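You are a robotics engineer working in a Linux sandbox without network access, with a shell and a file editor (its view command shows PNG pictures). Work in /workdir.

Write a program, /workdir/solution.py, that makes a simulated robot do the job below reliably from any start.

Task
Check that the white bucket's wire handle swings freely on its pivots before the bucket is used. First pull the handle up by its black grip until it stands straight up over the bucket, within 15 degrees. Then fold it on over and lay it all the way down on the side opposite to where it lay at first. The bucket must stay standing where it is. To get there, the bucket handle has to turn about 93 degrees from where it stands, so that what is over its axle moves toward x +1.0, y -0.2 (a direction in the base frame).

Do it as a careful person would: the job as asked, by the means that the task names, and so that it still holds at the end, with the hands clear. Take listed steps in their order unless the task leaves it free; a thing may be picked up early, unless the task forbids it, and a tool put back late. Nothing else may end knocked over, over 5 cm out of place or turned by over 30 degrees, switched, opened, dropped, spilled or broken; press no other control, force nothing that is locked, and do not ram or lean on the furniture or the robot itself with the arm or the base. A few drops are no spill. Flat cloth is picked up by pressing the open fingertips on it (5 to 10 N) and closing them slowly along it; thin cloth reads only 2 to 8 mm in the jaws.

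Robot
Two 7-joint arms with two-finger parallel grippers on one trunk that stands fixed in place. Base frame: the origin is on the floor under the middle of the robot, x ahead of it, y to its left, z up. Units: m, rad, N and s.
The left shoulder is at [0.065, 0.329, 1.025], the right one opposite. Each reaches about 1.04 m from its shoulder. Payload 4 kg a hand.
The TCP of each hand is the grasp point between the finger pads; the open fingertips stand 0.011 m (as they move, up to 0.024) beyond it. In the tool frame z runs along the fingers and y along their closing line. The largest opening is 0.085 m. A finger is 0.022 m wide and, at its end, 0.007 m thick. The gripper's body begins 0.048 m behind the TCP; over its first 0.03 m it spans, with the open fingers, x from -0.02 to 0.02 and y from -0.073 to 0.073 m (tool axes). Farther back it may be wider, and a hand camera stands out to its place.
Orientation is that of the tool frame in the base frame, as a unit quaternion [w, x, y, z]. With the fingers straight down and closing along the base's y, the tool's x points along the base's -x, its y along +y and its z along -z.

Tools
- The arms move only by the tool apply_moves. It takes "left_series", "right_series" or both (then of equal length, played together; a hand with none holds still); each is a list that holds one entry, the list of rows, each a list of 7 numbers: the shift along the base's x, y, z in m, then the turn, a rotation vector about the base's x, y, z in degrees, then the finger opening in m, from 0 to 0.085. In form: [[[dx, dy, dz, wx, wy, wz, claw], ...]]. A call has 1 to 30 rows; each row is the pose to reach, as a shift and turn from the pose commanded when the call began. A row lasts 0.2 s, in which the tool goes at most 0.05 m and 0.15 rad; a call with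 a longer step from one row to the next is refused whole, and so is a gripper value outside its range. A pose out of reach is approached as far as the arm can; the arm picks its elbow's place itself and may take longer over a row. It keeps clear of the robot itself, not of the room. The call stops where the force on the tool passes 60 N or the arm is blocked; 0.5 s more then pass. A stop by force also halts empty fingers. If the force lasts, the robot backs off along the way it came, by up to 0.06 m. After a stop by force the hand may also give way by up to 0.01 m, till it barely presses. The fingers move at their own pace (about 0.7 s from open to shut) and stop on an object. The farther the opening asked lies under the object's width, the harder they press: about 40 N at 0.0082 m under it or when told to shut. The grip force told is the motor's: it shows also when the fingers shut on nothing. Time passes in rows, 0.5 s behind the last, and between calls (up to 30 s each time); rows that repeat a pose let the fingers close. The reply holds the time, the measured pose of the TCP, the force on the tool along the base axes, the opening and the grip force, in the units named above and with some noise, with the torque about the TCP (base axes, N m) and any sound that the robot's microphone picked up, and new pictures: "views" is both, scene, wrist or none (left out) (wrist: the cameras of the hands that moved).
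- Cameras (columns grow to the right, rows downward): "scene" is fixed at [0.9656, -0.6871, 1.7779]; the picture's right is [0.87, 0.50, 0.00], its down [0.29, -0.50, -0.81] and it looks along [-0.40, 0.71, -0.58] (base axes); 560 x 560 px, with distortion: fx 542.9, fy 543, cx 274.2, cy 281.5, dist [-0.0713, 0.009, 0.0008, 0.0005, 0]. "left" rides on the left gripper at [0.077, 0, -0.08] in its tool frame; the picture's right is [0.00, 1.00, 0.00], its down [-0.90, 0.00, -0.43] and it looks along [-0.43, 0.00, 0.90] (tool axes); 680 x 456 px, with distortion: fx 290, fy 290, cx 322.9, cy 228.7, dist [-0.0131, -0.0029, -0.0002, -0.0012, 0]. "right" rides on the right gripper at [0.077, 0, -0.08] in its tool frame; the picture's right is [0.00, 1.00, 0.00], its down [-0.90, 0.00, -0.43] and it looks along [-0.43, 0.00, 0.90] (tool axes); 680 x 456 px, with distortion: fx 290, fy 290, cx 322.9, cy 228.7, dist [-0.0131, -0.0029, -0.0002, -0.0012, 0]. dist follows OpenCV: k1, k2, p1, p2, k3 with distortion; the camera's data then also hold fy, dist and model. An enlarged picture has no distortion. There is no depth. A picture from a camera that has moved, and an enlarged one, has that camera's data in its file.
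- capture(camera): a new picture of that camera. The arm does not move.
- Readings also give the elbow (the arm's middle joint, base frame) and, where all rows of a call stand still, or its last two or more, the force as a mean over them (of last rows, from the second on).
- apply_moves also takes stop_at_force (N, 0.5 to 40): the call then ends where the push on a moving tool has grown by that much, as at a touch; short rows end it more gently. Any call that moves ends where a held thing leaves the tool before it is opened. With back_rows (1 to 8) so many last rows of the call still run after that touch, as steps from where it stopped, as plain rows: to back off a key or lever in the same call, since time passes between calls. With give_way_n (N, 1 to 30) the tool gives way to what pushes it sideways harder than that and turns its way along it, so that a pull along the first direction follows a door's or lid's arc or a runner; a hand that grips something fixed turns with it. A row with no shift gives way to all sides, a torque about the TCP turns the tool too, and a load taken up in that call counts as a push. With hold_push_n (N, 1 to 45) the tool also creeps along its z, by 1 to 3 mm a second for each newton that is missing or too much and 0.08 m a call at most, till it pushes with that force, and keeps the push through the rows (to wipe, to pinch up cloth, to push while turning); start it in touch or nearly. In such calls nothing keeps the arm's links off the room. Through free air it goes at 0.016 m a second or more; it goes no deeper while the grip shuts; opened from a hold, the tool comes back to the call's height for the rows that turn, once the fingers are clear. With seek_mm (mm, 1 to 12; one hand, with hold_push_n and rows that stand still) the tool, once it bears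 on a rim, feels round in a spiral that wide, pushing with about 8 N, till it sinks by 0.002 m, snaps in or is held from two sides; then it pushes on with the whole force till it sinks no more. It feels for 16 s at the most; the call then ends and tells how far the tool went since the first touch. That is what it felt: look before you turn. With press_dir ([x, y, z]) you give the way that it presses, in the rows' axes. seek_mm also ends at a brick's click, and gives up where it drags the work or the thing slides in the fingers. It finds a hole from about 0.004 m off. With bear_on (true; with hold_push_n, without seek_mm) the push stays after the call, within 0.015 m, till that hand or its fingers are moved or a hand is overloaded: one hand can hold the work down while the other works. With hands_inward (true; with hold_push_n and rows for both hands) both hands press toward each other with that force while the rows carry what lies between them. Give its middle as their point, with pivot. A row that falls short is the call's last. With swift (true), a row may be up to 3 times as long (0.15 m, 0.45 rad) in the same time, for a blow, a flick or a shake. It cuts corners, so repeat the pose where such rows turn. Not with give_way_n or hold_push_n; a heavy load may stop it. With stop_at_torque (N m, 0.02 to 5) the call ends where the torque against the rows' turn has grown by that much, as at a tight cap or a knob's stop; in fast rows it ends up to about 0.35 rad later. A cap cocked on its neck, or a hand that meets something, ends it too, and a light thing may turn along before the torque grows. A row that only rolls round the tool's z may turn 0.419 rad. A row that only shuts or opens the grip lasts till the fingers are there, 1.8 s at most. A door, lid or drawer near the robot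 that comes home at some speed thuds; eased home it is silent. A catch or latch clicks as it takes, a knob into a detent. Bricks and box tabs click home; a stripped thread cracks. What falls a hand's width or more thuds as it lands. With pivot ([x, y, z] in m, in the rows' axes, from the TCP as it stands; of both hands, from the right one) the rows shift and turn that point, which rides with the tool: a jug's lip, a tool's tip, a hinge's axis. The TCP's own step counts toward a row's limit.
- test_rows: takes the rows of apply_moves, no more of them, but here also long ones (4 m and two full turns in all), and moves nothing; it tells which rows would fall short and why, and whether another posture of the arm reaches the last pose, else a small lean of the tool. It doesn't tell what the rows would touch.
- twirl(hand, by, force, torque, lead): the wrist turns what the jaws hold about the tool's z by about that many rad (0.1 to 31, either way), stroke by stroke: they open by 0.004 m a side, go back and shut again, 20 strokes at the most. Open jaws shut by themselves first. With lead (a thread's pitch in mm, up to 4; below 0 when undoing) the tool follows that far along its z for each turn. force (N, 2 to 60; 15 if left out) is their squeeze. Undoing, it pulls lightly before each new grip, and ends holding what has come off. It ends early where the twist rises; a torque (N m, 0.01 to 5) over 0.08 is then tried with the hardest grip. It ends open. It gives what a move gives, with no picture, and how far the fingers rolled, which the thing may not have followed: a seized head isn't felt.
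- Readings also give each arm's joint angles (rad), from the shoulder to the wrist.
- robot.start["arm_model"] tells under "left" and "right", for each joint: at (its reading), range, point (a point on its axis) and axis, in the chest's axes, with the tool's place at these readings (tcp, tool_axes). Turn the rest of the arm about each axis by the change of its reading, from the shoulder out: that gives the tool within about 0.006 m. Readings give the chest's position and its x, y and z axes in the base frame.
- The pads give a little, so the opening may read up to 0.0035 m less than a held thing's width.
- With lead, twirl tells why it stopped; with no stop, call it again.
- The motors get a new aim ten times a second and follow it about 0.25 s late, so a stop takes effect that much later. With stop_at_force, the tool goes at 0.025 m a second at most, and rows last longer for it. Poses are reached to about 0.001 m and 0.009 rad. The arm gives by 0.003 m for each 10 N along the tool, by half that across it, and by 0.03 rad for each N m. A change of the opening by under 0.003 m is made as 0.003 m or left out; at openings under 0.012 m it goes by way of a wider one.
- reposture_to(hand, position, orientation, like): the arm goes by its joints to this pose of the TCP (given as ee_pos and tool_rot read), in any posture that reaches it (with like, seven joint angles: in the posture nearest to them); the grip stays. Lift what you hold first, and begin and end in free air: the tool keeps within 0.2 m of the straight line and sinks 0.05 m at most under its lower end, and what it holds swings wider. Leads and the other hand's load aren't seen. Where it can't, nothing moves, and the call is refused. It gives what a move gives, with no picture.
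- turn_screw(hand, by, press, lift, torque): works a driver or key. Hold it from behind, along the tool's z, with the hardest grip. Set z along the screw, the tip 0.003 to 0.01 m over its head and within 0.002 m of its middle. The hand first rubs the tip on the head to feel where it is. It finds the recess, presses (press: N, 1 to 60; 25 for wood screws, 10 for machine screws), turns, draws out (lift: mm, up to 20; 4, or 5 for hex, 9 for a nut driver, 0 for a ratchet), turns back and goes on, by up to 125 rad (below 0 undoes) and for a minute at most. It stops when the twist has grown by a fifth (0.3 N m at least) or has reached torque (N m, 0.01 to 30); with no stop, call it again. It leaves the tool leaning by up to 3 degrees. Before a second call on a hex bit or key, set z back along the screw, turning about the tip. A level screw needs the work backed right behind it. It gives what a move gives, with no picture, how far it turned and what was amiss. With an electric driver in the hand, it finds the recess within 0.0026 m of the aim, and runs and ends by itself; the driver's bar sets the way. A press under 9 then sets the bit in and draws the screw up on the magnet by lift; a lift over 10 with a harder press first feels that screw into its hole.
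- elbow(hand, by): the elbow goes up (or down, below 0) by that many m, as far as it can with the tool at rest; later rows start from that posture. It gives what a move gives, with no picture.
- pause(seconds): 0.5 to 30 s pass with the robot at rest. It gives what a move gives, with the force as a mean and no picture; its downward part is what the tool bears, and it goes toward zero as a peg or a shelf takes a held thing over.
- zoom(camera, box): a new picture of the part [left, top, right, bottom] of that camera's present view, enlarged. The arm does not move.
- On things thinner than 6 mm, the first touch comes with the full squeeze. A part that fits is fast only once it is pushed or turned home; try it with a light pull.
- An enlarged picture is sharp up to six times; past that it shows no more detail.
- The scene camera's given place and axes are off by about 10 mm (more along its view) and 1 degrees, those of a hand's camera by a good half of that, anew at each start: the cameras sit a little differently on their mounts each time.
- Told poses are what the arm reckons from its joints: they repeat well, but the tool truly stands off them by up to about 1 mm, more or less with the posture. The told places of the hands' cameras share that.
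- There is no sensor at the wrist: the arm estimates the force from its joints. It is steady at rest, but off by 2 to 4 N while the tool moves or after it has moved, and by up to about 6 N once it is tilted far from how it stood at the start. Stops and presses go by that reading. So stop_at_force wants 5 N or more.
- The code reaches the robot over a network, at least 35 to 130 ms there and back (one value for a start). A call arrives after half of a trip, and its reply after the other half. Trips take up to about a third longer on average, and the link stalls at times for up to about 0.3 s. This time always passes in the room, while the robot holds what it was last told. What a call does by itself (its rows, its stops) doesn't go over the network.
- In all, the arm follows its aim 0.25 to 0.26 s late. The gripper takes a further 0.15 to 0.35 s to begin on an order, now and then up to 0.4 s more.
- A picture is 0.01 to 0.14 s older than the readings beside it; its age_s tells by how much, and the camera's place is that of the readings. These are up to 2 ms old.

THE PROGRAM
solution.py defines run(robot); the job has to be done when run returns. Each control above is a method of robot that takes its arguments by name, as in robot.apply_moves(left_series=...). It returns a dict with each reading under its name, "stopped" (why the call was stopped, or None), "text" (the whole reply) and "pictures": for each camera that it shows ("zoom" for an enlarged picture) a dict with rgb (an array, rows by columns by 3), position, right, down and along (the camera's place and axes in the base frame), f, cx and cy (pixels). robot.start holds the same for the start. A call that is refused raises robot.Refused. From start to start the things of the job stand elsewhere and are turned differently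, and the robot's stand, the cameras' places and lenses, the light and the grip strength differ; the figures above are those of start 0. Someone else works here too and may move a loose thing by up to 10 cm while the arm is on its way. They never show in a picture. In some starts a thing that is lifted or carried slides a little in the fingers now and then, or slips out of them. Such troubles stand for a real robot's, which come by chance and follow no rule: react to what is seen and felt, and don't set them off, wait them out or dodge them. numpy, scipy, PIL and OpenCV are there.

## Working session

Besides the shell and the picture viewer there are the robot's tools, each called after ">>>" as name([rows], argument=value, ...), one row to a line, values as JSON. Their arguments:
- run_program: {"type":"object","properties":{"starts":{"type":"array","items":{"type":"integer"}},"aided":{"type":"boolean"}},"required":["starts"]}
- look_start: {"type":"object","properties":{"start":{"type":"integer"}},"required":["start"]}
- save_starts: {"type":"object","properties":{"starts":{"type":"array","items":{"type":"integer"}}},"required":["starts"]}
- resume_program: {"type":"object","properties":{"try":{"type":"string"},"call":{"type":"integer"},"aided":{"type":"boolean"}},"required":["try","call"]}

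Start 0 reads:
clock: 0.0
left_ee_pos: [0.3733, 0.336, 1.1289]
left_tool_rot: [-0.001, -0.002, 1.0, 0.0]
left_contact_force: [0.0, 0.0, 0.0]
left_wrist_torque: [0.0, 0.0, 0.0]
left_gripper_width: 0.0852
left_finger_force: 0.0
left_joint angles: [1.765, -0.419, 1.26, 1.621, 0.4, 1.651, 2.639]
left_elbow: [0.102, 0.491, 1.4122]
right_ee_pos: [0.3735, -0.3351, 1.1292]
right_tool_rot: [0.0, -0.001, 1.0, 0.0]
right_contact_force: [0.0, 0.0, 0.0]
right_wrist_torque: [0.0, 0.0, 0.0]
right_gripper_width: 0.0852
right_finger_force: 0.0
right_joint angles: [-1.227, 0.44, -1.775, 1.567, 0.433, 1.66, 2.615]
right_elbow: [0.1059, -0.498, 1.408]
chest position: [-0.0, -0.0001, 1.0247]
chest axes: [[1.0, 0.0, 0.0], [0.0, 1.0, 0.0], [0.0, 0.0, 1.0]]
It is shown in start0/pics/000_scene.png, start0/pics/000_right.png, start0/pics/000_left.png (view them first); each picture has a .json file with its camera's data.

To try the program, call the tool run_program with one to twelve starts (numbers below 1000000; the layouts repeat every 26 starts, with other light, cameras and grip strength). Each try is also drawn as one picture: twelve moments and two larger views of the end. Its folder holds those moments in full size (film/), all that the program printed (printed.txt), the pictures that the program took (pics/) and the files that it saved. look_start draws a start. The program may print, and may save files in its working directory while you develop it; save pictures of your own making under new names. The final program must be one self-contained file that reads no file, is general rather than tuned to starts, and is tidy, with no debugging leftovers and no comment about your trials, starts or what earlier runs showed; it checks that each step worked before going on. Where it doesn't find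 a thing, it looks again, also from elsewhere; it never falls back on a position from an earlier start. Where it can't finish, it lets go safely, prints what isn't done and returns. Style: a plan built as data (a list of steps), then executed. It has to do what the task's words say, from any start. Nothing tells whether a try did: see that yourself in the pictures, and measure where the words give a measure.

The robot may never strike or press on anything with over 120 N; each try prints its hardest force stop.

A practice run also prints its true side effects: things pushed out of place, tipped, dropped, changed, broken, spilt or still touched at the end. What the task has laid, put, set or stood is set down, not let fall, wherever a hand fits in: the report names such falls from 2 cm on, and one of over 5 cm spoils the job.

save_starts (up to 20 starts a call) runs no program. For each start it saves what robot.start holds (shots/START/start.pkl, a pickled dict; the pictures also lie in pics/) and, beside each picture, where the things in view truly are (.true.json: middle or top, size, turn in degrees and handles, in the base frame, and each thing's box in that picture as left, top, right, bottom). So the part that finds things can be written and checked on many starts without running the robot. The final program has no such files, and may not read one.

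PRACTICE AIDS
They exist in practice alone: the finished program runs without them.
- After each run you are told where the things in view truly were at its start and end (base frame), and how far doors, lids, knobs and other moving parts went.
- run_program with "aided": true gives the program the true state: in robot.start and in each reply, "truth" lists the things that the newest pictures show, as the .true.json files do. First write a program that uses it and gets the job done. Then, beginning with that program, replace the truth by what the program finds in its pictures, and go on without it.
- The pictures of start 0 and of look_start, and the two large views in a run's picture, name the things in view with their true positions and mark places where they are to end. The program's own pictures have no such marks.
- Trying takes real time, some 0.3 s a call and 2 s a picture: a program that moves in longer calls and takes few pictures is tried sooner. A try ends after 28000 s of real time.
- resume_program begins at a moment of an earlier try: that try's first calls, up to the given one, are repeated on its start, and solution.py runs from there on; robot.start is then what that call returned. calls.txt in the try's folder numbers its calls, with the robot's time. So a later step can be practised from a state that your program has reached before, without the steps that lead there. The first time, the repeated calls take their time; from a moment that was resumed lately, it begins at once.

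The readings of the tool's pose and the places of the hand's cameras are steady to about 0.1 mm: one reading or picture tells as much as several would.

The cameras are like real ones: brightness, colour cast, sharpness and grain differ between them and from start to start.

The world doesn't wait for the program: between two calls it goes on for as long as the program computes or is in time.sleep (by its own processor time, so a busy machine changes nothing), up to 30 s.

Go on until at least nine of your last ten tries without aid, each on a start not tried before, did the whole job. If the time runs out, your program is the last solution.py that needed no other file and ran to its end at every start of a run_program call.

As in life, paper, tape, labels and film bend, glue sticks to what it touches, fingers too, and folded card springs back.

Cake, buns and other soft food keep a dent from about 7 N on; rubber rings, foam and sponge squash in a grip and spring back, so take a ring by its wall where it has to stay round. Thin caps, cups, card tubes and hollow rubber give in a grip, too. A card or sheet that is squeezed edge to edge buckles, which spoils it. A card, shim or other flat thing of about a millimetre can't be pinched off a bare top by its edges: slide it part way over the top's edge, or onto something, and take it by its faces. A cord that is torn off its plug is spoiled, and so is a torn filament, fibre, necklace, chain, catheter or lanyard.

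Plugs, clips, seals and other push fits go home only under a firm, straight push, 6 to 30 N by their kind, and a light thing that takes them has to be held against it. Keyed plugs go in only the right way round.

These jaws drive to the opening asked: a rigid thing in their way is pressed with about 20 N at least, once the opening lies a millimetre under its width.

```bash
cd /workdir && ls -laR . | head -50 && cat start0/pics/*.json
```

```text
.:
total 16
drwxr-xr-x  4 agent agent 4096 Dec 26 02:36 .
drwxr-xr-x 22 root  root  4096 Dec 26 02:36 ..
drwxr-xr-x  2 agent agent 4096 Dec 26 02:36 pics
drwxr-xr-x  3 agent agent 4096 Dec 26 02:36 start0

./pics:
total 8
drwxr-xr-x 2 agent agent 4096 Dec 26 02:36 .
drwxr-xr-x 4 agent agent 4096 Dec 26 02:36 ..

./start0:
total 12
drwxr-xr-x 3 agent agent 4096 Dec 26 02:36 .
drwxr-xr-x 4 agent agent 4096 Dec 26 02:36 ..
drwxr-xr-x 2 agent agent 4096 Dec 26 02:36 pics

./start0/pics:
total 1204
drwxr-xr-x 2 agent agent   4096 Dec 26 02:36 .
drwxr-xr-x 3 agent agent   4096 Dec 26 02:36 ..
-rw-r--r-- 1 agent agent    276 Jan  1  1970 000_left.json
-rw-r--r-- 1 agent agent 440825 Jan  1  1970 000_left.png
-rw-r--r-- 1 agent agent    277 Jan  1  1970 000_right.json
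-rw-r--r-- 1 agent agent 344005 Jan  1  1970 000_right.png
-rw-r--r-- 1 agent agent    273 Jan  1  1970 000_scene.json
-rw-r--r-- 1 agent agent 422475 Jan  1  1970 000_scene.png
{"position": [0.2967, 0.3348, 1.2089], "right": [-0.0038, 1.0, 0.0006], "down": [0.9036, 0.0032, 0.4283], "along": [0.4283, 0.0022, -0.9037], "f": 290.0, "cx": 322.9, "cy": 228.7, "fy": 290.0, "dist": [-0.0131, -0.0029, -0.0002, -0.0012, 0], "model": "radial", "age_s": 0.035}{"position": [0.2977, -0.336, 1.2099], "right": [-0.0016, 1.0, -0.0005], "down": [0.9029, 0.0016, 0.4299], "along": [0.4299, 0.0003, -0.9029], "f": 290.0, "cx": 322.9, "cy": 228.7, "fy": 290.0, "dist": [-0.0131, -0.0029, -0.0002, -0.0012, 0], "model": "radial", "age_s": 0.036}{"position": [0.9656, -0.6871, 1.7779], "right": [0.8678, 0.497, 0.0], "down": [0.2887, -0.5042, -0.8139], "along": [-0.4045, 0.7063, -0.581], "f": 542.9, "cx": 274.2, "cy": 281.5, "fy": 543.0, "dist": [-0.0713, 0.009, 0.0008, 0.0005, 0], "model": "radial", "age_s": 0.043}
```

View /workdir/start0/pics/000_scene.png

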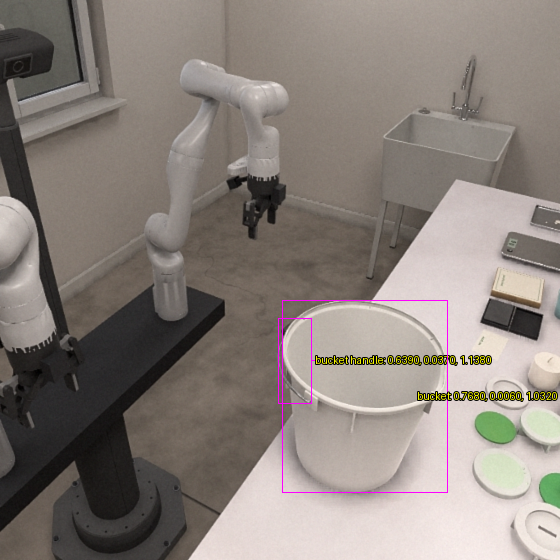

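View /workdir/start0/pics/000_right.png

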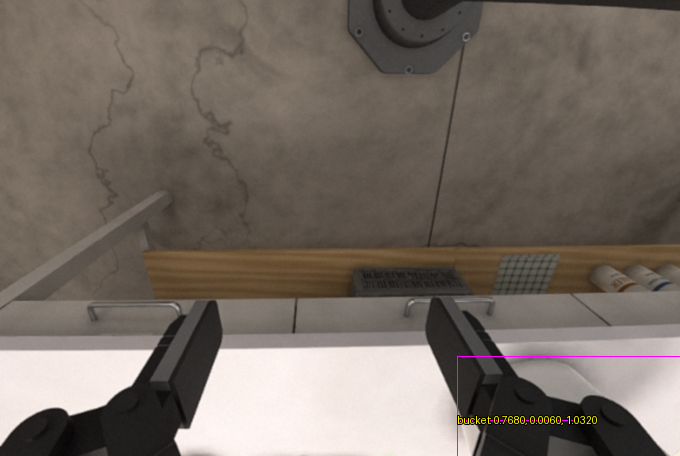

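View /workdir/start0/pics/000_left.png

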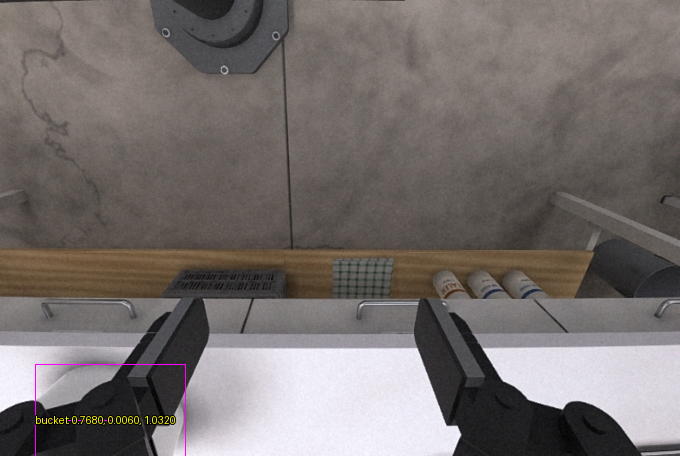

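>>> save_starts(starts=[0,1,2,3,4,5,6,7,8,9,10,11,12])

```text
shots/0: start.pkl, pics/000_scene.true.json, pics/000_right.true.json, pics/000_left.true.json
shots/1: start.pkl, pics/000_scene.true.json, pics/000_right.true.json, pics/000_left.true.json
shots/2: start.pkl, pics/000_scene.true.json, pics/000_right.true.json, pics/000_left.true.json
shots/3: start.pkl, pics/000_scene.true.json, pics/000_right.true.json, pics/000_left.true.json
shots/4: start.pkl, pics/000_scene.true.json, pics/000_right.true.json, pics/000_left.true.json
shots/5: start.pkl, pics/000_scene.true.json, pics/000_right.true.json, pics/000_left.true.json
shots/6: start.pkl, pics/000_scene.true.json, pics/000_right.true.json, pics/000_left.true.json
shots/7: start.pkl, pics/000_scene.true.json, pics/000_right.true.json, pics/000_left.true.json
shots/8: start.pkl, pics/000_scene.true.json, pics/000_right.true.json, pics/000_left.true.json
shots/9: start.pkl, pics/000_scene.true.json, pics/000_right.true.json, pics/000_left.true.json
shots/10: start.pkl, pics/000_scene.true.json, pics/000_right.true.json, pics/000_left.true.json
shots/11: start.pkl, pics/000_scene.true.json, pics/000_right.true.json, pics/000_left.true.json
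shots/12: start.pkl, pics/000_scene.true.json, pics/000_right.true.json, pics/000_left.true.json
```

```bash
cd /workdir && ls shots/0 shots/0/pics; cat shots/0/pics/*.true.json; python3 -c "
import pickle
d=pickle.load(open('shots/0/start.pkl','rb'))
for k,v in d.items():
    if k=='pictures':
        for c,p in v.items():
            print(c,{a:(b if a!='rgb' else b.shape) for a,b in p.items()})
    else: print(k,v)
"; nproc; python3 -c "import cv2,scipy,numpy,sys;print(cv2.__version__,scipy.__version__,numpy.__version__,sys.version)"; pip list 2>/dev/null
```

```text
shots/0:
pics
start.pkl

shots/0/pics:
000_left.json
000_left.png
000_left.true.json
000_right.json
000_right.png
000_right.true.json
000_scene.json
000_scene.png
000_scene.true.json
{"time_s": 0.0, "things": [{"name": "bucket handle", "centre": [0.639, 0.037, 1.138], "handles": [[0.626, 0.04, 1.137]], "moves": "turns", "axis": [-0.24, -0.97, 0.0], "pivot": [0.768, 0.006, 1.145], "now": 93.0, "shut_open": [93.0, -93.0]}, {"name": "bucket", "centre": [0.768, 0.006, 1.032], "size": [0.28, 0.276, 0.265], "yaw": -104.0, "tilt": 0, "foot_top_z": [0.9, 1.165], "box": [35, 364, 185, 479]}]}{"time_s": 0.0, "things": [{"name": "bucket handle", "centre": [0.639, 0.037, 1.138], "handles": [[0.626, 0.04, 1.137]], "moves": "turns", "axis": [-0.24, -0.97, 0.0], "pivot": [0.768, 0.006, 1.145], "now": 93.0, "shut_open": [93.0, -93.0]}, {"name": "bucket", "centre": [0.768, 0.006, 1.032], "size": [0.28, 0.276, 0.265], "yaw": -104.0, "tilt": 0, "foot_top_z": [0.9, 1.165], "box": [457, 356, 687, 479]}]}{"time_s": 0.0, "things": [{"name": "bucket handle", "centre": [0.639, 0.037, 1.138], "handles": [[0.626, 0.04, 1.137]], "moves": "turns", "axis": [-0.24, -0.97, 0.0], "pivot": [0.768, 0.006, 1.145], "now": 93.0, "shut_open":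 [93.0, -93.0], "box": [278, 318, 311, 403]}, {"name": "bucket", "centre": [0.768, 0.006, 1.032], "size": [0.28, 0.276, 0.265], "yaw": -104.0, "tilt": 0, "foot_top_z": [0.9, 1.165], "box": [282, 300, 447, 492]}]}stopped None
text clock: 0.0
left_ee_pos: [0.3733, 0.336, 1.1289]
left_tool_rot: [-0.001, -0.002, 1.0, 0.0]
left_contact_force: [0.0, 0.0, 0.0]
left_wrist_torque: [0.0, 0.0, 0.0]
left_gripper_width: 0.0852
left_finger_force: 0.0
left_joint angles: [1.765, -0.419, 1.26, 1.621, 0.4, 1.651, 2.639]
left_elbow: [0.102, 0.491, 1.4122]
right_ee_pos: [0.3735, -0.3351, 1.1292]
right_tool_rot: [0.0, -0.001, 1.0, 0.0]
right_contact_force: [0.0, 0.0, 0.0]
right_wrist_torque: [0.0, 0.0, 0.0]
right_gripper_width: 0.0852
right_finger_force: 0.0
right_joint angles: [-1.227, 0.44, -1.775, 1.567, 0.433, 1.66, 2.615]
right_elbow: [0.1059, -0.498, 1.408]
chest position: [-0.0, -0.0001, 1.0247]
chest axes: [[1.0, 0.0, 0.0], [0.0, 1.0, 0.0], [0.0, 0.0, 1.0]]
clock 0.0
left_ee_pos [0.3733, 0.336, 1.1289]
left_tool_rot [-0.001, -0.002, 1.0, 0.0]
left_contact_force [0.0, 0.0, 0.0]
left_wrist_torque [0.0, 0.0, 0.0]
left_gripper_width 0.0852
left_finger_force 0.0
left_joint angles [1.765, -0.419, 1.26, 1.621, 0.4, 1.651, 2.639]
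left_elbow [0.102, 0.491, 1.4122]
right_ee_pos [0.3735, -0.3351, 1.1292]
right_tool_rot [0.0, -0.001, 1.0, 0.0]
right_contact_force [0.0, 0.0, 0.0]
right_wrist_torque [0.0, 0.0, 0.0]
right_gripper_width 0.0852
right_finger_force 0.0
right_joint angles [-1.227, 0.44, -1.775, 1.567, 0.433, 1.66, 2.615]
right_elbow [0.1059, -0.498, 1.408]
chest position [-0.0, -0.0001, 1.0247]
chest axes [[1.0, 0.0, 0.0], [0.0, 1.0, 0.0], [0.0, 0.0, 1.0]]
scene {'position': array([ 0.9656, -0.6871,  1.7779]), 'right': array([0.8678, 0.497 , 0.    ]), 'down': array([ 0.2887, -0.5042, -0.8139]), 'along': array([-0.4045,  0.7063, -0.581 ]), 'f': 542.9, 'cx': 274.2, 'cy': 281.5, 'fy': 543.0, 'dist': array([-0.0713,  0.009 ,  0.0008,  0.0005,  0.    ]), 'model': 'radial', 'age_s': 0.043, 'rgb': (560, 560, 3)}
right {'position': array([ 0.2977, -0.336 ,  1.2099]), 'right': array([-1.6e-03,  1.0e+00, -5.0e-04]), 'down': array([0.9029, 0.0016, 0.4299]), 'along': array([ 4.299e-01,  3.000e-04, -9.029e-01]), 'f': 290.0, 'cx': 322.9, 'cy': 228.7, 'fy': 290.0, 'dist': array([-0.0131, -0.0029, -0.0002, -0.0012,  0.    ]), 'model': 'radial', 'age_s': 0.036, 'rgb': (456, 680, 3)}
left {'position': array([0.2967, 0.3348, 1.2089]), 'right': array([-3.8e-03,  1.0e+00,  6.0e-04]), 'down': array([0.9036, 0.0032, 0.4283]), 'along': array([ 0.4283,  0.0022, -0.9037]), 'f': 290.0, 'cx': 322.9, 'cy': 228.7, 'fy': 290.0, 'dist': array([-0.0131, -0.0029, -0.0002, -0.0012,  0.    ]), 'model': 'radial', 'age_s': 0.035, 'rgb': (456, 680, 3)}
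arm_model {'left': {'at': [1.76488, -0.41958, 1.26083, 1.62159, 0.39951, 1.65056, 2.63964], 'range': [[-3.05433, 3.05433], [-2.19911, 2.19911], [-3.05433, 3.05433], [0.03491, 2.53073], [-3.05433, 3.05433], [-2.04204, 2.04204], [-3.05433, 3.05433]], 'point': [[0.06, 0.33, -0.1284], [0.0653, 0.329, 0.0], [0.0881, 0.4118, 0.1921], [0.1016, 0.4909, 0.3867], [0.2811, 0.3865, 0.4054], [0.3738, 0.3358, 0.4136], [0.3734, 0.3358, 0.2462]], 'axis': [[0.0, 0.0, -1.0], [0.9812, -0.1928, 0.0], [0.0786, 0.3998, 0.9132], [0.467, 0.7946, -0.388], [0.8756, -0.4767, 0.0777], [0.4781, 0.8783, -0.0002], [-0.0018, 0.0008, -1.0]], 'slides': [False, False, False, False, False, False, False], 'tcp': [0.3732, 0.3359, 0.1041], 'tool_axes': [[-1.0, -0.0035, 0.0018], [-0.0035, 1.0, 0.0008], [-0.0018, 0.0008, -1.0]]}, 'right': {'at': [-1.22732, 0.44052, -1.77535, 1.56783, 0.43232, 1.66033, 2.61503], 'range': [[-3.05433, 3.05433], [-2.19911, 2.19911], [-3.05433, 3.05433], [0.03491, 2.53073], [-3.05433, 3.05433], [-2.04204, 2.04204], [-3.05433, 3.05433]], 'point': [[0.06, -0.33, -0.1284], [0.0549, -0.3318, 0.0], [0.0791, -0.4184, 0.1903], [0.1062, -0.498, 0.3833], [0.2825, -0.3886, 0.4045], [0.3735, -0.3353, 0.414], [0.3734, -0.3351, 0.2465]], 'axis': [[0.0, 0.0, 1.0], [0.9416, 0.3368, 0.0], [-0.1436, 0.4014, -0.9046], [-0.4895, 0.7656, 0.4175], [-0.8605, -0.5016, -0.0892], [-0.5036, 0.8639, 0.0001], [0.0002, 0.0, 1.0]], 'slides': [False, False, False, False, False, False, False], 'tcp': [0.3734, -0.3351, 0.1045], 'tool_axes': [[-1.0, -0.0012, 0.0002], [-0.0012, 1.0, 0.0], [-0.0002, 0.0, -1.0]]}}
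2
4.12.0 1.16.1 2.3.5 3.13.15 (main, Aug  5 2026, 12:25:43) [GCC 15.3.0]
```

```bash
cd /workdir && for i in $(seq 0 12); do echo $i; python3 -c "
import json
print(json.load(open('shots/$i/pics/000_scene.true.json')))"; done
```

```text
0
{'time_s': 0.0, 'things': [{'name': 'bucket handle', 'centre': [0.639, 0.037, 1.138], 'handles': [[0.626, 0.04, 1.137]], 'moves': 'turns', 'axis': [-0.24, -0.97, 0.0], 'pivot': [0.768, 0.006, 1.145], 'now': 93.0, 'shut_open': [93.0, -93.0], 'box': [278, 318, 311, 403]}, {'name': 'bucket', 'centre': [0.768, 0.006, 1.032], 'size': [0.28, 0.276, 0.265], 'yaw': -104.0, 'tilt': 0, 'foot_top_z': [0.9, 1.165], 'box': [282, 300, 447, 492]}]}
1
{'time_s': 0.0, 'things': [{'name': 'bucket handle', 'centre': [0.535, 0.029, 1.138], 'handles': [[0.522, 0.031, 1.137]], 'moves': 'turns', 'axis': [-0.14, -0.99, 0.0], 'pivot': [0.666, 0.011, 1.145], 'now': 93.0, 'shut_open': [93.0, -93.0], 'box': [181, 325, 294, 421]}, {'name': 'bucket', 'centre': [0.666, 0.011, 1.032], 'size': [0.28, 0.276, 0.265], 'yaw': -98.0, 'tilt': 0, 'foot_top_z': [0.9, 1.165], 'box': [79, 286, 282, 516]}]}
2
{'time_s': 0.0, 'things': [{'name': 'bucket handle', 'centre': [0.605, -0.054, 1.138], 'handles': [[0.594, -0.061, 1.137]], 'moves': 'turns', 'axis': [0.54, -0.84, 0.0], 'pivot': [0.716, 0.018, 1.145], 'now': 93.0, 'shut_open': [93.0, -93.0], 'box': [152, 323, 348, 437]}, {'name': 'bucket', 'centre': [0.716, 0.018, 1.032], 'size': [0.28, 0.276, 0.265], 'yaw': -57.0, 'tilt': 0, 'foot_top_z': [0.9, 1.165], 'box': [155, 325, 351, 537]}]}
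3
{'time_s': 0.0, 'things': [{'name': 'bucket handle', 'centre': [0.541, 0.152, 1.138], 'handles': [[0.529, 0.158, 1.137]], 'moves': 'turns', 'axis': [-0.41, -0.91, 0.0], 'pivot': [0.662, 0.098, 1.145], 'now': 93.0, 'shut_open': [93.0, -93.0], 'box': [229, 361, 331, 484]}, {'name': 'bucket', 'centre': [0.662, 0.098, 1.032], 'size': [0.28, 0.276, 0.265], 'yaw': -114.0, 'tilt': 0, 'foot_top_z': [0.9, 1.165], 'box': [121, 315, 319, 528]}]}
4
{'time_s': 0.0, 'things': [{'name': 'bucket handle', 'centre': [0.621, 0.036, 1.138], 'handles': [[0.607, 0.035, 1.137]], 'moves': 'turns', 'axis': [0.06, -1.0, 0.0], 'pivot': [0.753, 0.044, 1.145], 'now': 93.0, 'shut_open': [93.0, -93.0], 'box': [224, 391, 437, 433]}, {'name': 'bucket', 'centre': [0.753, 0.044, 1.032], 'size': [0.28, 0.276, 0.265], 'yaw': -87.0, 'tilt': 0, 'foot_top_z': [0.9, 1.165], 'box': [227, 342, 439, 572]}]}
5
{'time_s': 0.0, 'things': [{'name': 'bucket handle', 'centre': [0.633, -0.065, 1.138], 'handles': [[0.62, -0.068, 1.137]], 'moves': 'turns', 'axis': [0.2, -0.98, 0.0], 'pivot': [0.763, -0.039, 1.145], 'now': 93.0, 'shut_open': [93.0, -93.0], 'box': [253, 282, 307, 407]}, {'name': 'bucket', 'centre': [0.763, -0.039, 1.032], 'size': [0.28, 0.276, 0.265], 'yaw': -78.0, 'tilt': 0, 'foot_top_z': [0.9, 1.165], 'box': [257, 277, 442, 476]}]}
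6
{'time_s': 0.0, 'things': [{'name': 'bucket handle', 'centre': [0.749, 0.256, 1.138], 'handles': [[0.746, 0.269, 1.137]], 'moves': 'turns', 'axis': [-0.98, -0.2, 0.0], 'pivot': [0.776, 0.126, 1.145], 'now': 93.0, 'shut_open': [93.0, -93.0], 'box': [505, 346, 514, 377]}, {'name': 'bucket', 'centre': [0.776, 0.126, 1.032], 'size': [0.28, 0.276, 0.265], 'yaw': -168.0, 'tilt': 0, 'foot_top_z': [0.9, 1.165], 'box': [345, 280, 512, 469]}]}
7
{'time_s': 0.0, 'things': [{'name': 'bucket handle', 'centre': [0.608, 0.043, 1.138], 'handles': [[0.597, 0.037, 1.137]], 'moves': 'turns', 'axis': [0.51, -0.86, 0.0], 'pivot': [0.722, 0.111, 1.145], 'now': 93.0, 'shut_open': [93.0, -93.0], 'box': [243, 294, 311, 424]}, {'name': 'bucket', 'centre': [0.722, 0.111, 1.032], 'size': [0.28, 0.276, 0.265], 'yaw': -59.0, 'tilt': 0, 'foot_top_z': [0.9, 1.165], 'box': [119, 293, 305, 489]}]}
8
{'time_s': 0.0, 'things': [{'name': 'bucket handle', 'centre': [0.619, -0.01, 1.138], 'handles': [[0.606, -0.007, 1.137]], 'moves': 'turns', 'axis': [-0.23, -0.97, 0.0], 'pivot': [0.748, -0.04, 1.145], 'now': 93.0, 'shut_open': [93.0, -93.0], 'box': [286, 310, 315, 393]}, {'name': 'bucket', 'centre': [0.748, -0.04, 1.032], 'size': [0.28, 0.276, 0.265], 'yaw': -103.0, 'tilt': 0, 'foot_top_z': [0.9, 1.165], 'box': [291, 288, 472, 497]}]}
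9
{'time_s': 0.0, 'things': [{'name': 'bucket handle', 'centre': [0.609, 0.057, 1.138], 'handles': [[0.596, 0.059, 1.137]], 'moves': 'turns', 'axis': [-0.14, -0.99, 0.0], 'pivot': [0.74, 0.038, 1.145], 'now': 93.0, 'shut_open': [93.0, -93.0], 'box': [188, 309, 290, 405]}, {'name': 'bucket', 'centre': [0.74, 0.038, 1.032], 'size': [0.28, 0.276, 0.265], 'yaw': -98.0, 'tilt': 0, 'foot_top_z': [0.9, 1.165], 'box': [98, 269, 280, 471]}]}
10
{'time_s': 0.0, 'things': [{'name': 'bucket handle', 'centre': [0.682, -0.184, 1.138], 'handles': [[0.677, -0.196, 1.137]], 'moves': 'turns', 'axis': [0.94, -0.33, 0.0], 'pivot': [0.726, -0.059, 1.145], 'now': 93.0, 'shut_open': [93.0, -93.0], 'box': [132, 346, 200, 484]}, {'name': 'bucket', 'centre': [0.726, -0.059, 1.032], 'size': [0.28, 0.276, 0.265], 'yaw': -20.0, 'tilt': 0, 'foot_top_z': [0.9, 1.165], 'box': [140, 314, 342, 534]}]}
11
{'time_s': 0.0, 'things': [{'name': 'bucket handle', 'centre': [0.567, 0.146, 1.138], 'handles': [[0.554, 0.147, 1.137]], 'moves': 'turns', 'axis': [-0.07, -1.0, 0.0], 'pivot': [0.699, 0.137, 1.145], 'now': 93.0, 'shut_open': [93.0, -93.0], 'box': [296, 280, 340, 374]}, {'name': 'bucket', 'centre': [0.699, 0.137, 1.032], 'size': [0.28, 0.276, 0.265], 'yaw': -94.0, 'tilt': 0, 'foot_top_z': [0.9, 1.165], 'box': [301, 266, 455, 438]}]}
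12
{'time_s': 0.0, 'things': [{'name': 'bucket handle', 'centre': [0.694, 0.024, 1.138], 'handles': [[0.691, 0.037, 1.137]], 'moves': 'turns', 'axis': [-0.98, -0.2, 0.0], 'pivot': [0.72, -0.106, 1.145], 'now': 93.0, 'shut_open': [93.0, -93.0], 'box': [234, 346, 335, 476]}, {'name': 'bucket', 'centre': [0.72, -0.106, 1.032], 'size': [0.28, 0.276, 0.265], 'yaw': -169.0, 'tilt': 0, 'foot_top_z': [0.9, 1.165], 'box': [110, 304, 322, 536]}]}
```

>>> save_starts(starts=[13,14,15,16,17,18,19,20,21,22,23,24,25])

```text
shots/13: start.pkl, pics/000_scene.true.json, pics/000_right.true.json, pics/000_left.true.json
shots/14: start.pkl, pics/000_scene.true.json, pics/000_right.true.json, pics/000_left.true.json
shots/15: start.pkl, pics/000_scene.true.json, pics/000_right.true.json, pics/000_left.true.json
shots/16: start.pkl, pics/000_scene.true.json, pics/000_right.true.json, pics/000_left.true.json
shots/17: start.pkl, pics/000_scene.true.json, pics/000_right.true.json, pics/000_left.true.json
shots/18: start.pkl, pics/000_scene.true.json, pics/000_right.true.json, pics/000_left.true.json
shots/19: start.pkl, pics/000_scene.true.json, pics/000_right.true.json, pics/000_left.true.json
shots/20: start.pkl, pics/000_scene.true.json, pics/000_right.true.json, pics/000_left.true.json
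shots/21: start.pkl, pics/000_scene.true.json, pics/000_right.true.json, pics/000_left.true.json
shots/22: start.pkl, pics/000_scene.true.json, pics/000_right.true.json, pics/000_left.true.json
shots/23: start.pkl, pics/000_scene.true.json, pics/000_right.true.json, pics/000_left.true.json
shots/24: start.pkl, pics/000_scene.true.json, pics/000_right.true.json, pics/000_left.true.json
shots/25: start.pkl, pics/000_scene.true.json, pics/000_right.true.json, pics/000_left.true.json
```

```bash
cd /workdir && cat > mont.py <<'E'
import sys,cv2,numpy as np
out=sys.argv[1]; cols=int(sys.argv[2]); sc=float(sys.argv[3])
ims=[]
for f in sys.argv[4:]:
    im=cv2.imread(f); im=cv2.resize(im,None,fx=sc,fy=sc,interpolation=cv2.INTER_AREA)
    cv2.putText(im,f[-40:],(3,12),0,0.4,(0,255,255),1); ims.append(im)
h=max(i.shape[0] for i in ims); w=max(i.shape[1] for i in ims)
rows=(len(ims)+cols-1)//cols
M=np.zeros((rows*h,cols*w,3),np.uint8)
for k,i in enumerate(ims): M[k//cols*h:k//cols*h+i.shape[0],k%cols*w:k%cols*w+i.shape[1]]=i
cv2.imwrite(out,M)
E
python3 mont.py /tmp/m1.png 4 0.8 $(for i in $(seq 1 12); do echo shots/$i/pics/000_scene.png; done)
```

```text
(no output)
```

View /tmp/m1.png

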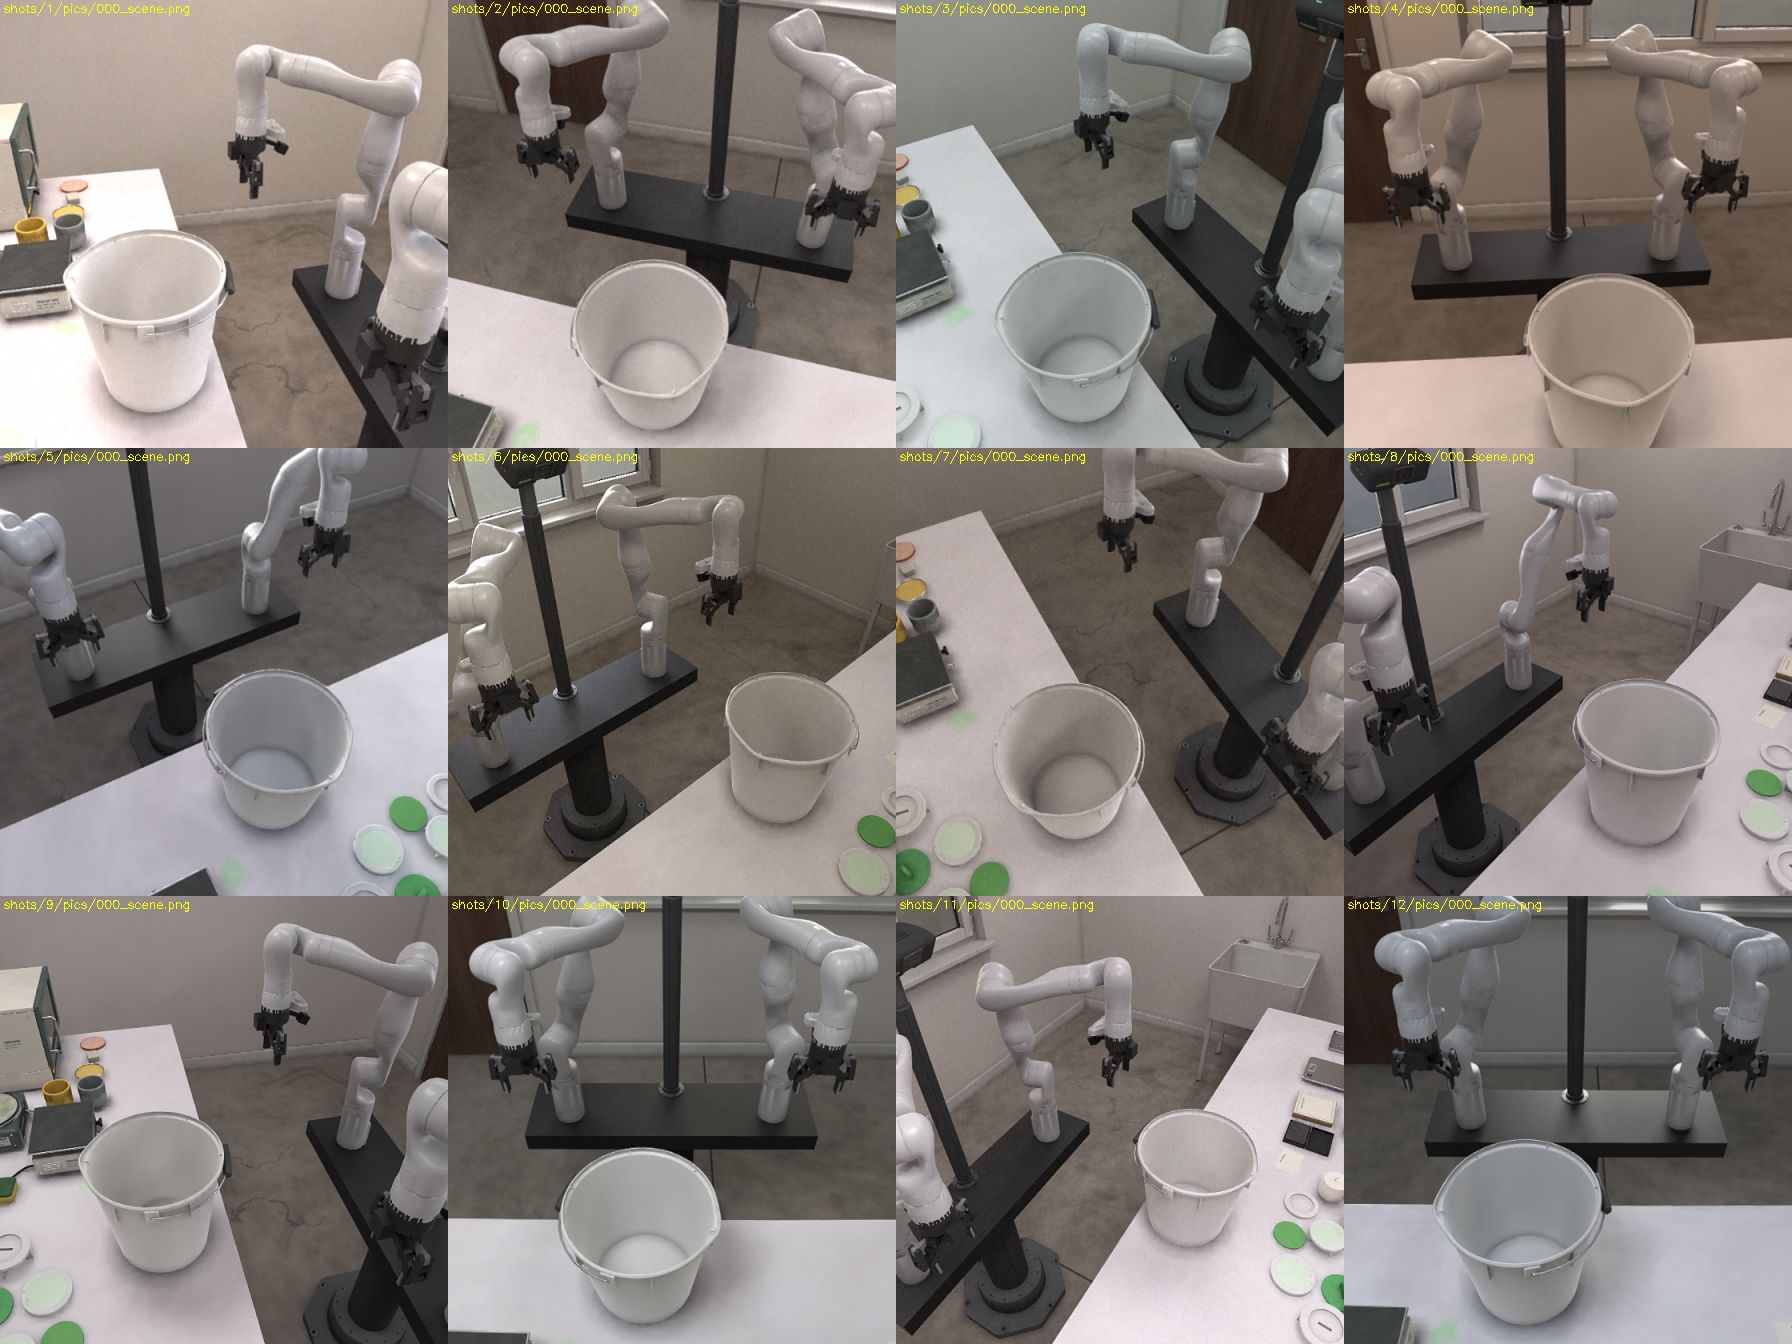

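```bash
cd /workdir && python3 - <<'E'
import json,pickle,numpy as np
for i in range(26):
    t=json.load(open(f'shots/{i}/pics/000_scene.true.json'))['things']
    d=pickle.load(open(f'shots/{i}/start.pkl','rb'))
    h=[x for x in t if x['name']=='bucket handle'][0]; b=[x for x in t if x['name']=='bucket'][0]
    v=np.array(h['handles'][0])-h['pivot']
    print(i,h['pivot'],'dir',round(np.degrees(np.arctan2(v[1],v[0]))%360),round(np.linalg.norm(v),4),h['now'],b['size'],b['foot_top_z'],len(t),d['pictures']['scene']['position'],d['pictures']['scene']['f'],d['left_ee_pos'],d['chest position'], d['pictures']['left']['f'], d['pictures']['left']['rgb'].shape)
E
python3 mont.py /tmp/m1.png 5 0.65 $(for i in $(seq 13 25); do echo shots/$i/pics/000_scene.png; done)
```

```text
0 [0.768, 0.006, 1.145] dir 167 0.1462 93.0 [0.28, 0.276, 0.265] [0.9, 1.165] 2 [ 0.9656 -0.6871  1.7779] 542.9 [0.3733, 0.336, 1.1289] [-0.0, -0.0001, 1.0247] 290.0 (456, 680, 3)
1 [0.666, 0.011, 1.145] dir 172 0.1456 93.0 [0.28, 0.276, 0.265] [0.9, 1.165] 2 [0.7115 0.7213 1.6936] 595.9 [0.3735, 0.3357, 1.1294] [0.0001, -0.0, 1.0247] 290.0 (456, 680, 3)
2 [0.716, 0.018, 1.145] dir 213 0.1456 93.0 [0.28, 0.276, 0.265] [0.9, 1.165] 2 [1.174  0.1877 1.9534] 629.9 [0.3735, 0.3359, 1.1293] [-0.0, 0.0, 1.0249] 290.0 (456, 680, 3)
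3 [0.662, 0.098, 1.145] dir 156 0.1461 93.0 [0.28, 0.276, 0.265] [0.9, 1.165] 2 [0.8551 0.5606 1.8582] 580.1 [0.3732, 0.3353, 1.129] [0.0, -0.0, 1.0247] 290.0 (456, 680, 3)
4 [0.753, 0.044, 1.145] dir 184 0.1465 93.0 [0.28, 0.276, 0.265] [0.9, 1.165] 2 [ 1.3383 -0.0688  1.8104] 657.1 [0.3741, 0.3355, 1.1293] [0.0, -0.0001, 1.025] 290.0 (456, 680, 3)
5 [0.763, -0.039, 1.145] dir 191 0.1461 93.0 [0.28, 0.276, 0.265] [0.9, 1.165] 2 [ 1.161  -0.3555  1.9312] 591.4 [0.3735, 0.3353, 1.1296] [-0.0001, 0.0, 1.0247] 290.0 (456, 680, 3)
6 [0.776, 0.126, 1.145] dir 102 0.1463 93.0 [0.28, 0.276, 0.265] [0.9, 1.165] 2 [ 1.1346 -0.523   1.8456] 567.2 [0.3739, 0.3351, 1.1298] [-0.0001, 0.0, 1.0247] 290.0 (456, 680, 3)
7 [0.722, 0.111, 1.145] dir 211 0.1455 93.0 [0.28, 0.276, 0.265] [0.9, 1.165] 2 [0.8375 0.5163 1.9764] 583.9 [0.3738, 0.3349, 1.1296] [0.0003, -0.0, 1.0249] 290.0 (456, 680, 3)
8 [0.748, -0.04, 1.145] dir 167 0.146 93.0 [0.28, 0.276, 0.265] [0.9, 1.165] 2 [ 1.0213 -0.6655  1.7322] 563.0 [0.3737, 0.3351, 1.1294] [-0.0, 0.0, 1.0249] 290.0 (456, 680, 3)
9 [0.74, 0.038, 1.145] dir 172 0.1457 93.0 [0.28, 0.276, 0.265] [0.9, 1.165] 2 [0.7485 0.7046 1.8001] 564.3 [0.3737, 0.3356, 1.1296] [0.0, -0.0001, 1.0247] 290.0 (456, 680, 3)
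10 [0.726, -0.059, 1.145] dir 250 0.1457 93.0 [0.28, 0.276, 0.265] [0.9, 1.165] 2 [ 1.2708 -0.018   1.9145] 639.5 [0.3734, 0.3354, 1.1293] [-0.0001, -0.0002, 1.0247] 290.0 (456, 680, 3)
11 [0.699, 0.137, 1.145] dir 176 0.1456 93.0 [0.28, 0.276, 0.265] [0.9, 1.165] 2 [ 0.8765 -0.5474  1.8765] 532.2 [0.3739, 0.3352, 1.1294] [0.0001, -0.0, 1.0249] 290.0 (456, 680, 3)
12 [0.72, -0.106, 1.145] dir 101 0.1461 93.0 [0.28, 0.276, 0.265] [0.9, 1.165] 2 [ 1.2991 -0.0292  1.8646] 659.0 [0.3739, 0.3351, 1.1295] [0.0, 0.0001, 1.0248] 290.0 (456, 680, 3)
13 [0.72, -0.002, 1.145] dir 263 0.1462 93.0 [0.28, 0.276, 0.265] [0.9, 1.165] 2 [0.7652 0.7147 1.7856] 607.0 [0.3738, 0.3354, 1.1295] [0.0001, 0.0001, 1.0247] 290.0 (456, 680, 3)
14 [0.712, 0.232, 1.145] dir 178 0.1463 93.0 [0.28, 0.276, 0.265] [0.9, 1.165] 2 [ 1.2133 -0.232   1.8624] 518.3 [0.3737, 0.335, 1.1295] [-0.0001, 0.0001, 1.0248] 290.0 (456, 680, 3)
15 [0.732, -0.058, 1.145] dir 203 0.1462 93.0 [0.28, 0.276, 0.265] [0.9, 1.165] 2 [1.1302 0.5166 1.8078] 501.9 [0.3737, 0.3353, 1.1295] [0.0001, 0.0, 1.0249] 290.0 (456, 680, 3)
16 [0.758, -0.066, 1.145] dir 250 0.1461 93.0 [0.28, 0.276, 0.265] [0.9, 1.165] 2 [0.6922 0.6939 1.86  ] 608.9 [0.3736, 0.3354, 1.1293] [-0.0001, 0.0, 1.0247] 290.0 (456, 680, 3)
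17 [0.696, 0.027, 1.145] dir 99 0.1462 93.0 [0.28, 0.276, 0.265] [0.9, 1.165] 2 [0.8705 0.7182 1.7222] 573.7 [0.3731, 0.3351, 1.1294] [-0.0, -0.0001, 1.0247] 290.0 (456, 680, 3)
18 [0.741, 0.163, 1.145] dir 169 0.1459 93.0 [0.28, 0.276, 0.265] [0.9, 1.165] 2 [ 1.1922 -0.3426  1.8774] 552.2 [0.3738, 0.3354, 1.13] [-0.0, -0.0003, 1.0249] 290.0 (456, 680, 3)
19 [0.726, 0.175, 1.145] dir 97 0.1462 93.0 [0.28, 0.276, 0.265] [0.9, 1.165] 2 [ 1.1617 -0.3916  1.8613] 545.6 [0.3736, 0.3352, 1.1296] [-0.0002, 0.0001, 1.0249] 290.0 (456, 680, 3)
20 [0.691, -0.006, 1.145] dir 188 0.1456 93.0 [0.28, 0.276, 0.265] [0.9, 1.165] 2 [1.1014 0.2065 1.9259] 624.3 [0.3736, 0.3353, 1.1296] [-0.0002, 0.0001, 1.0247] 290.0 (456, 680, 3)
21 [0.744, -0.048, 1.145] dir 260 0.1456 93.0 [0.28, 0.276, 0.265] [0.9, 1.165] 2 [0.6824 0.7658 1.7416] 605.3 [0.3728, 0.3352, 1.129] [0.0, -0.0002, 1.0247] 290.0 (456, 680, 3)
22 [0.712, 0.033, 1.145] dir 173 0.1463 93.0 [0.28, 0.276, 0.265] [0.9, 1.165] 2 [1.3083 0.0875 1.7642] 654.4 [0.3734, 0.3361, 1.1292] [0.0, -0.0001, 1.0248] 290.0 (456, 680, 3)
23 [0.779, 0.116, 1.145] dir 176 0.1456 93.0 [0.28, 0.276, 0.265] [0.9, 1.165] 2 [ 0.9671 -0.628   1.8437] 507.4 [0.3739, 0.3353, 1.1294] [-0.0, -0.0001, 1.0249] 290.0 (456, 680, 3)
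24 [0.758, 0.008, 1.145] dir 107 0.1464 93.0 [0.28, 0.276, 0.265] [0.9, 1.165] 2 [0.9419 1.045  1.9072] 704.2 [0.3738, 0.335, 1.1298] [0.0001, -0.0, 1.0249] 290.0 (456, 680, 3)
25 [0.778, 0.007, 1.145] dir 165 0.1462 93.0 [0.28, 0.276, 0.265] [0.9, 1.165] 2 [ 1.37   -0.3649  1.7125] 639.2 [0.3734, 0.3359, 1.1295] [-0.0002, -0.0001, 1.025] 290.0 (456, 680, 3)
```

View /tmp/m1.png

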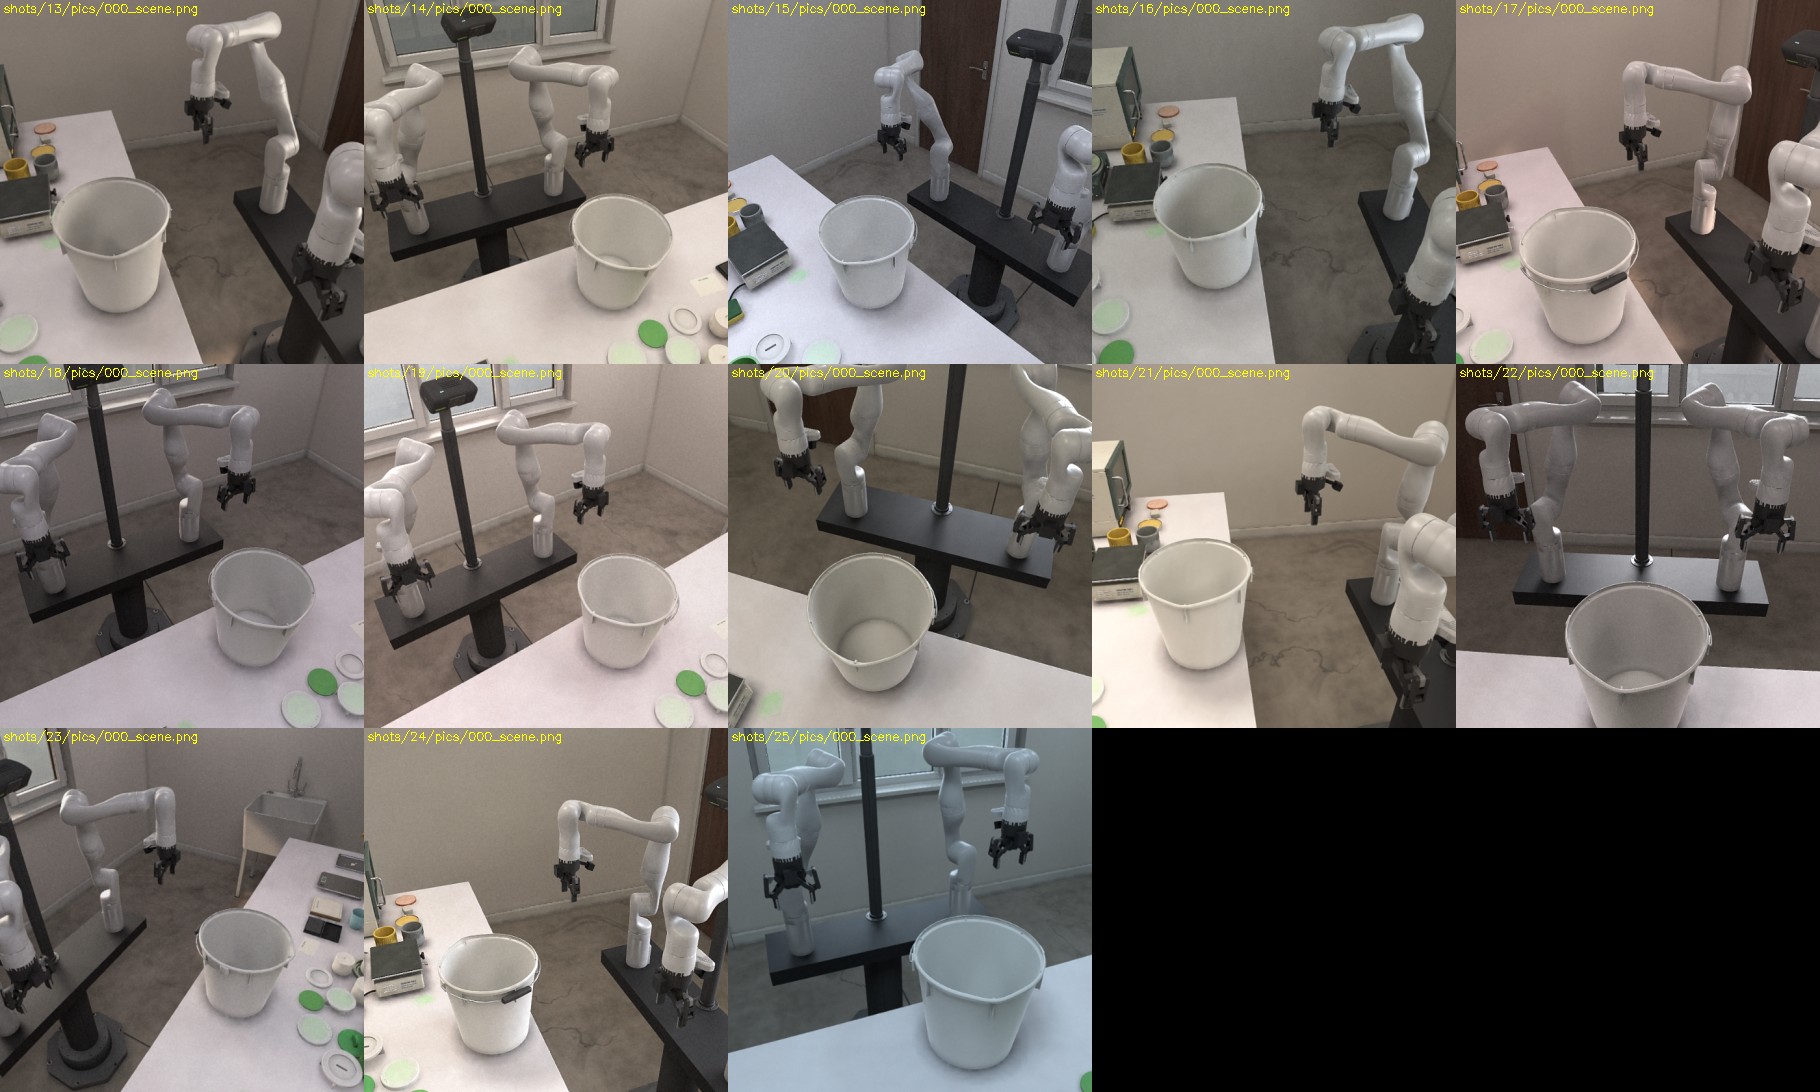

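```bash
cd /workdir && cat > solution.py <<'E'
import numpy as np, pickle
from scipy.spatial.transform import Rotation as Rot

def pose(r,h):
    q=r[h+'_tool_rot']; return np.array(r[h+'_ee_pos']),Rot.from_quat([q[1],q[2],q[3],q[0]])
def frame(z,x):
    z=np.array(z,float);z/=np.linalg.norm(z);x=np.array(x,float);x-=z*(x@z);x/=np.linalg.norm(x)
    return Rot.from_matrix(np.c_[x,np.cross(z,x),z])
def run(robot):
    r=robot.start
    shots=[]
    def go(h,p,R,w=0.085,views='wrist'):
        nonlocal r
        p0,R0=pose(r,h); d=np.array(p)-p0; rv=(R*R0.inv()).as_rotvec()
        n=int(max(np.linalg.norm(d)/0.045,np.linalg.norm(rv)/0.14))+1
        rows=[[*(d*k/n),*np.degrees(rv*k/n),w] for k in range(1,n+1)]
        rows+= [rows[-1]]*2
        r=robot.apply_moves(**{h+'_series':[[list(map(float,x)) for x in rows]]},views=views)
        print(r['text'])
        shots.append(r)
    t=r['truth']; print(t)
    h=[x for x in t if x['name']=='bucket handle'][0]
    c=np.array(h['pivot']); g=np.array(h['handles'][0]); u=g-c;u[2]=0;u/=np.linalg.norm(u)
    for b in ([120,300,420,560],):
        z=robot.zoom(camera='scene',box=b); print(z['text'])
    go('left',[0.40,0.336,1.40],frame([0,0,-1],[-1,0,0]))
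    go('left',[c[0]-0.05,c[1],1.42],frame([0,0,-1],[-1,0,0]),views='both')
    go('left',[c[0]-0.0,c[1],1.33],frame([0,0,-1],[-1,0,0]))
    go('left',g+u*0.1+[0,0,0.2],frame([0,0,-1],u))
    go('left',g+u*0.05+[0,0,0.1],frame([0,0,-1],u))
    go('left',g+u*0.1+[0,0,0.1],frame(-u+[0,0,-1],[0,0,1]) if False else frame(-u*0.6+[0,0,-1],u))
    go('left',g+u*0.07+[0,0,0.03],frame(-u*1+[0,0,-0.6],u),views='both')
    pickle.dump(shots,open('shots.pkl','wb'))
E
```

```text
(no output)
```

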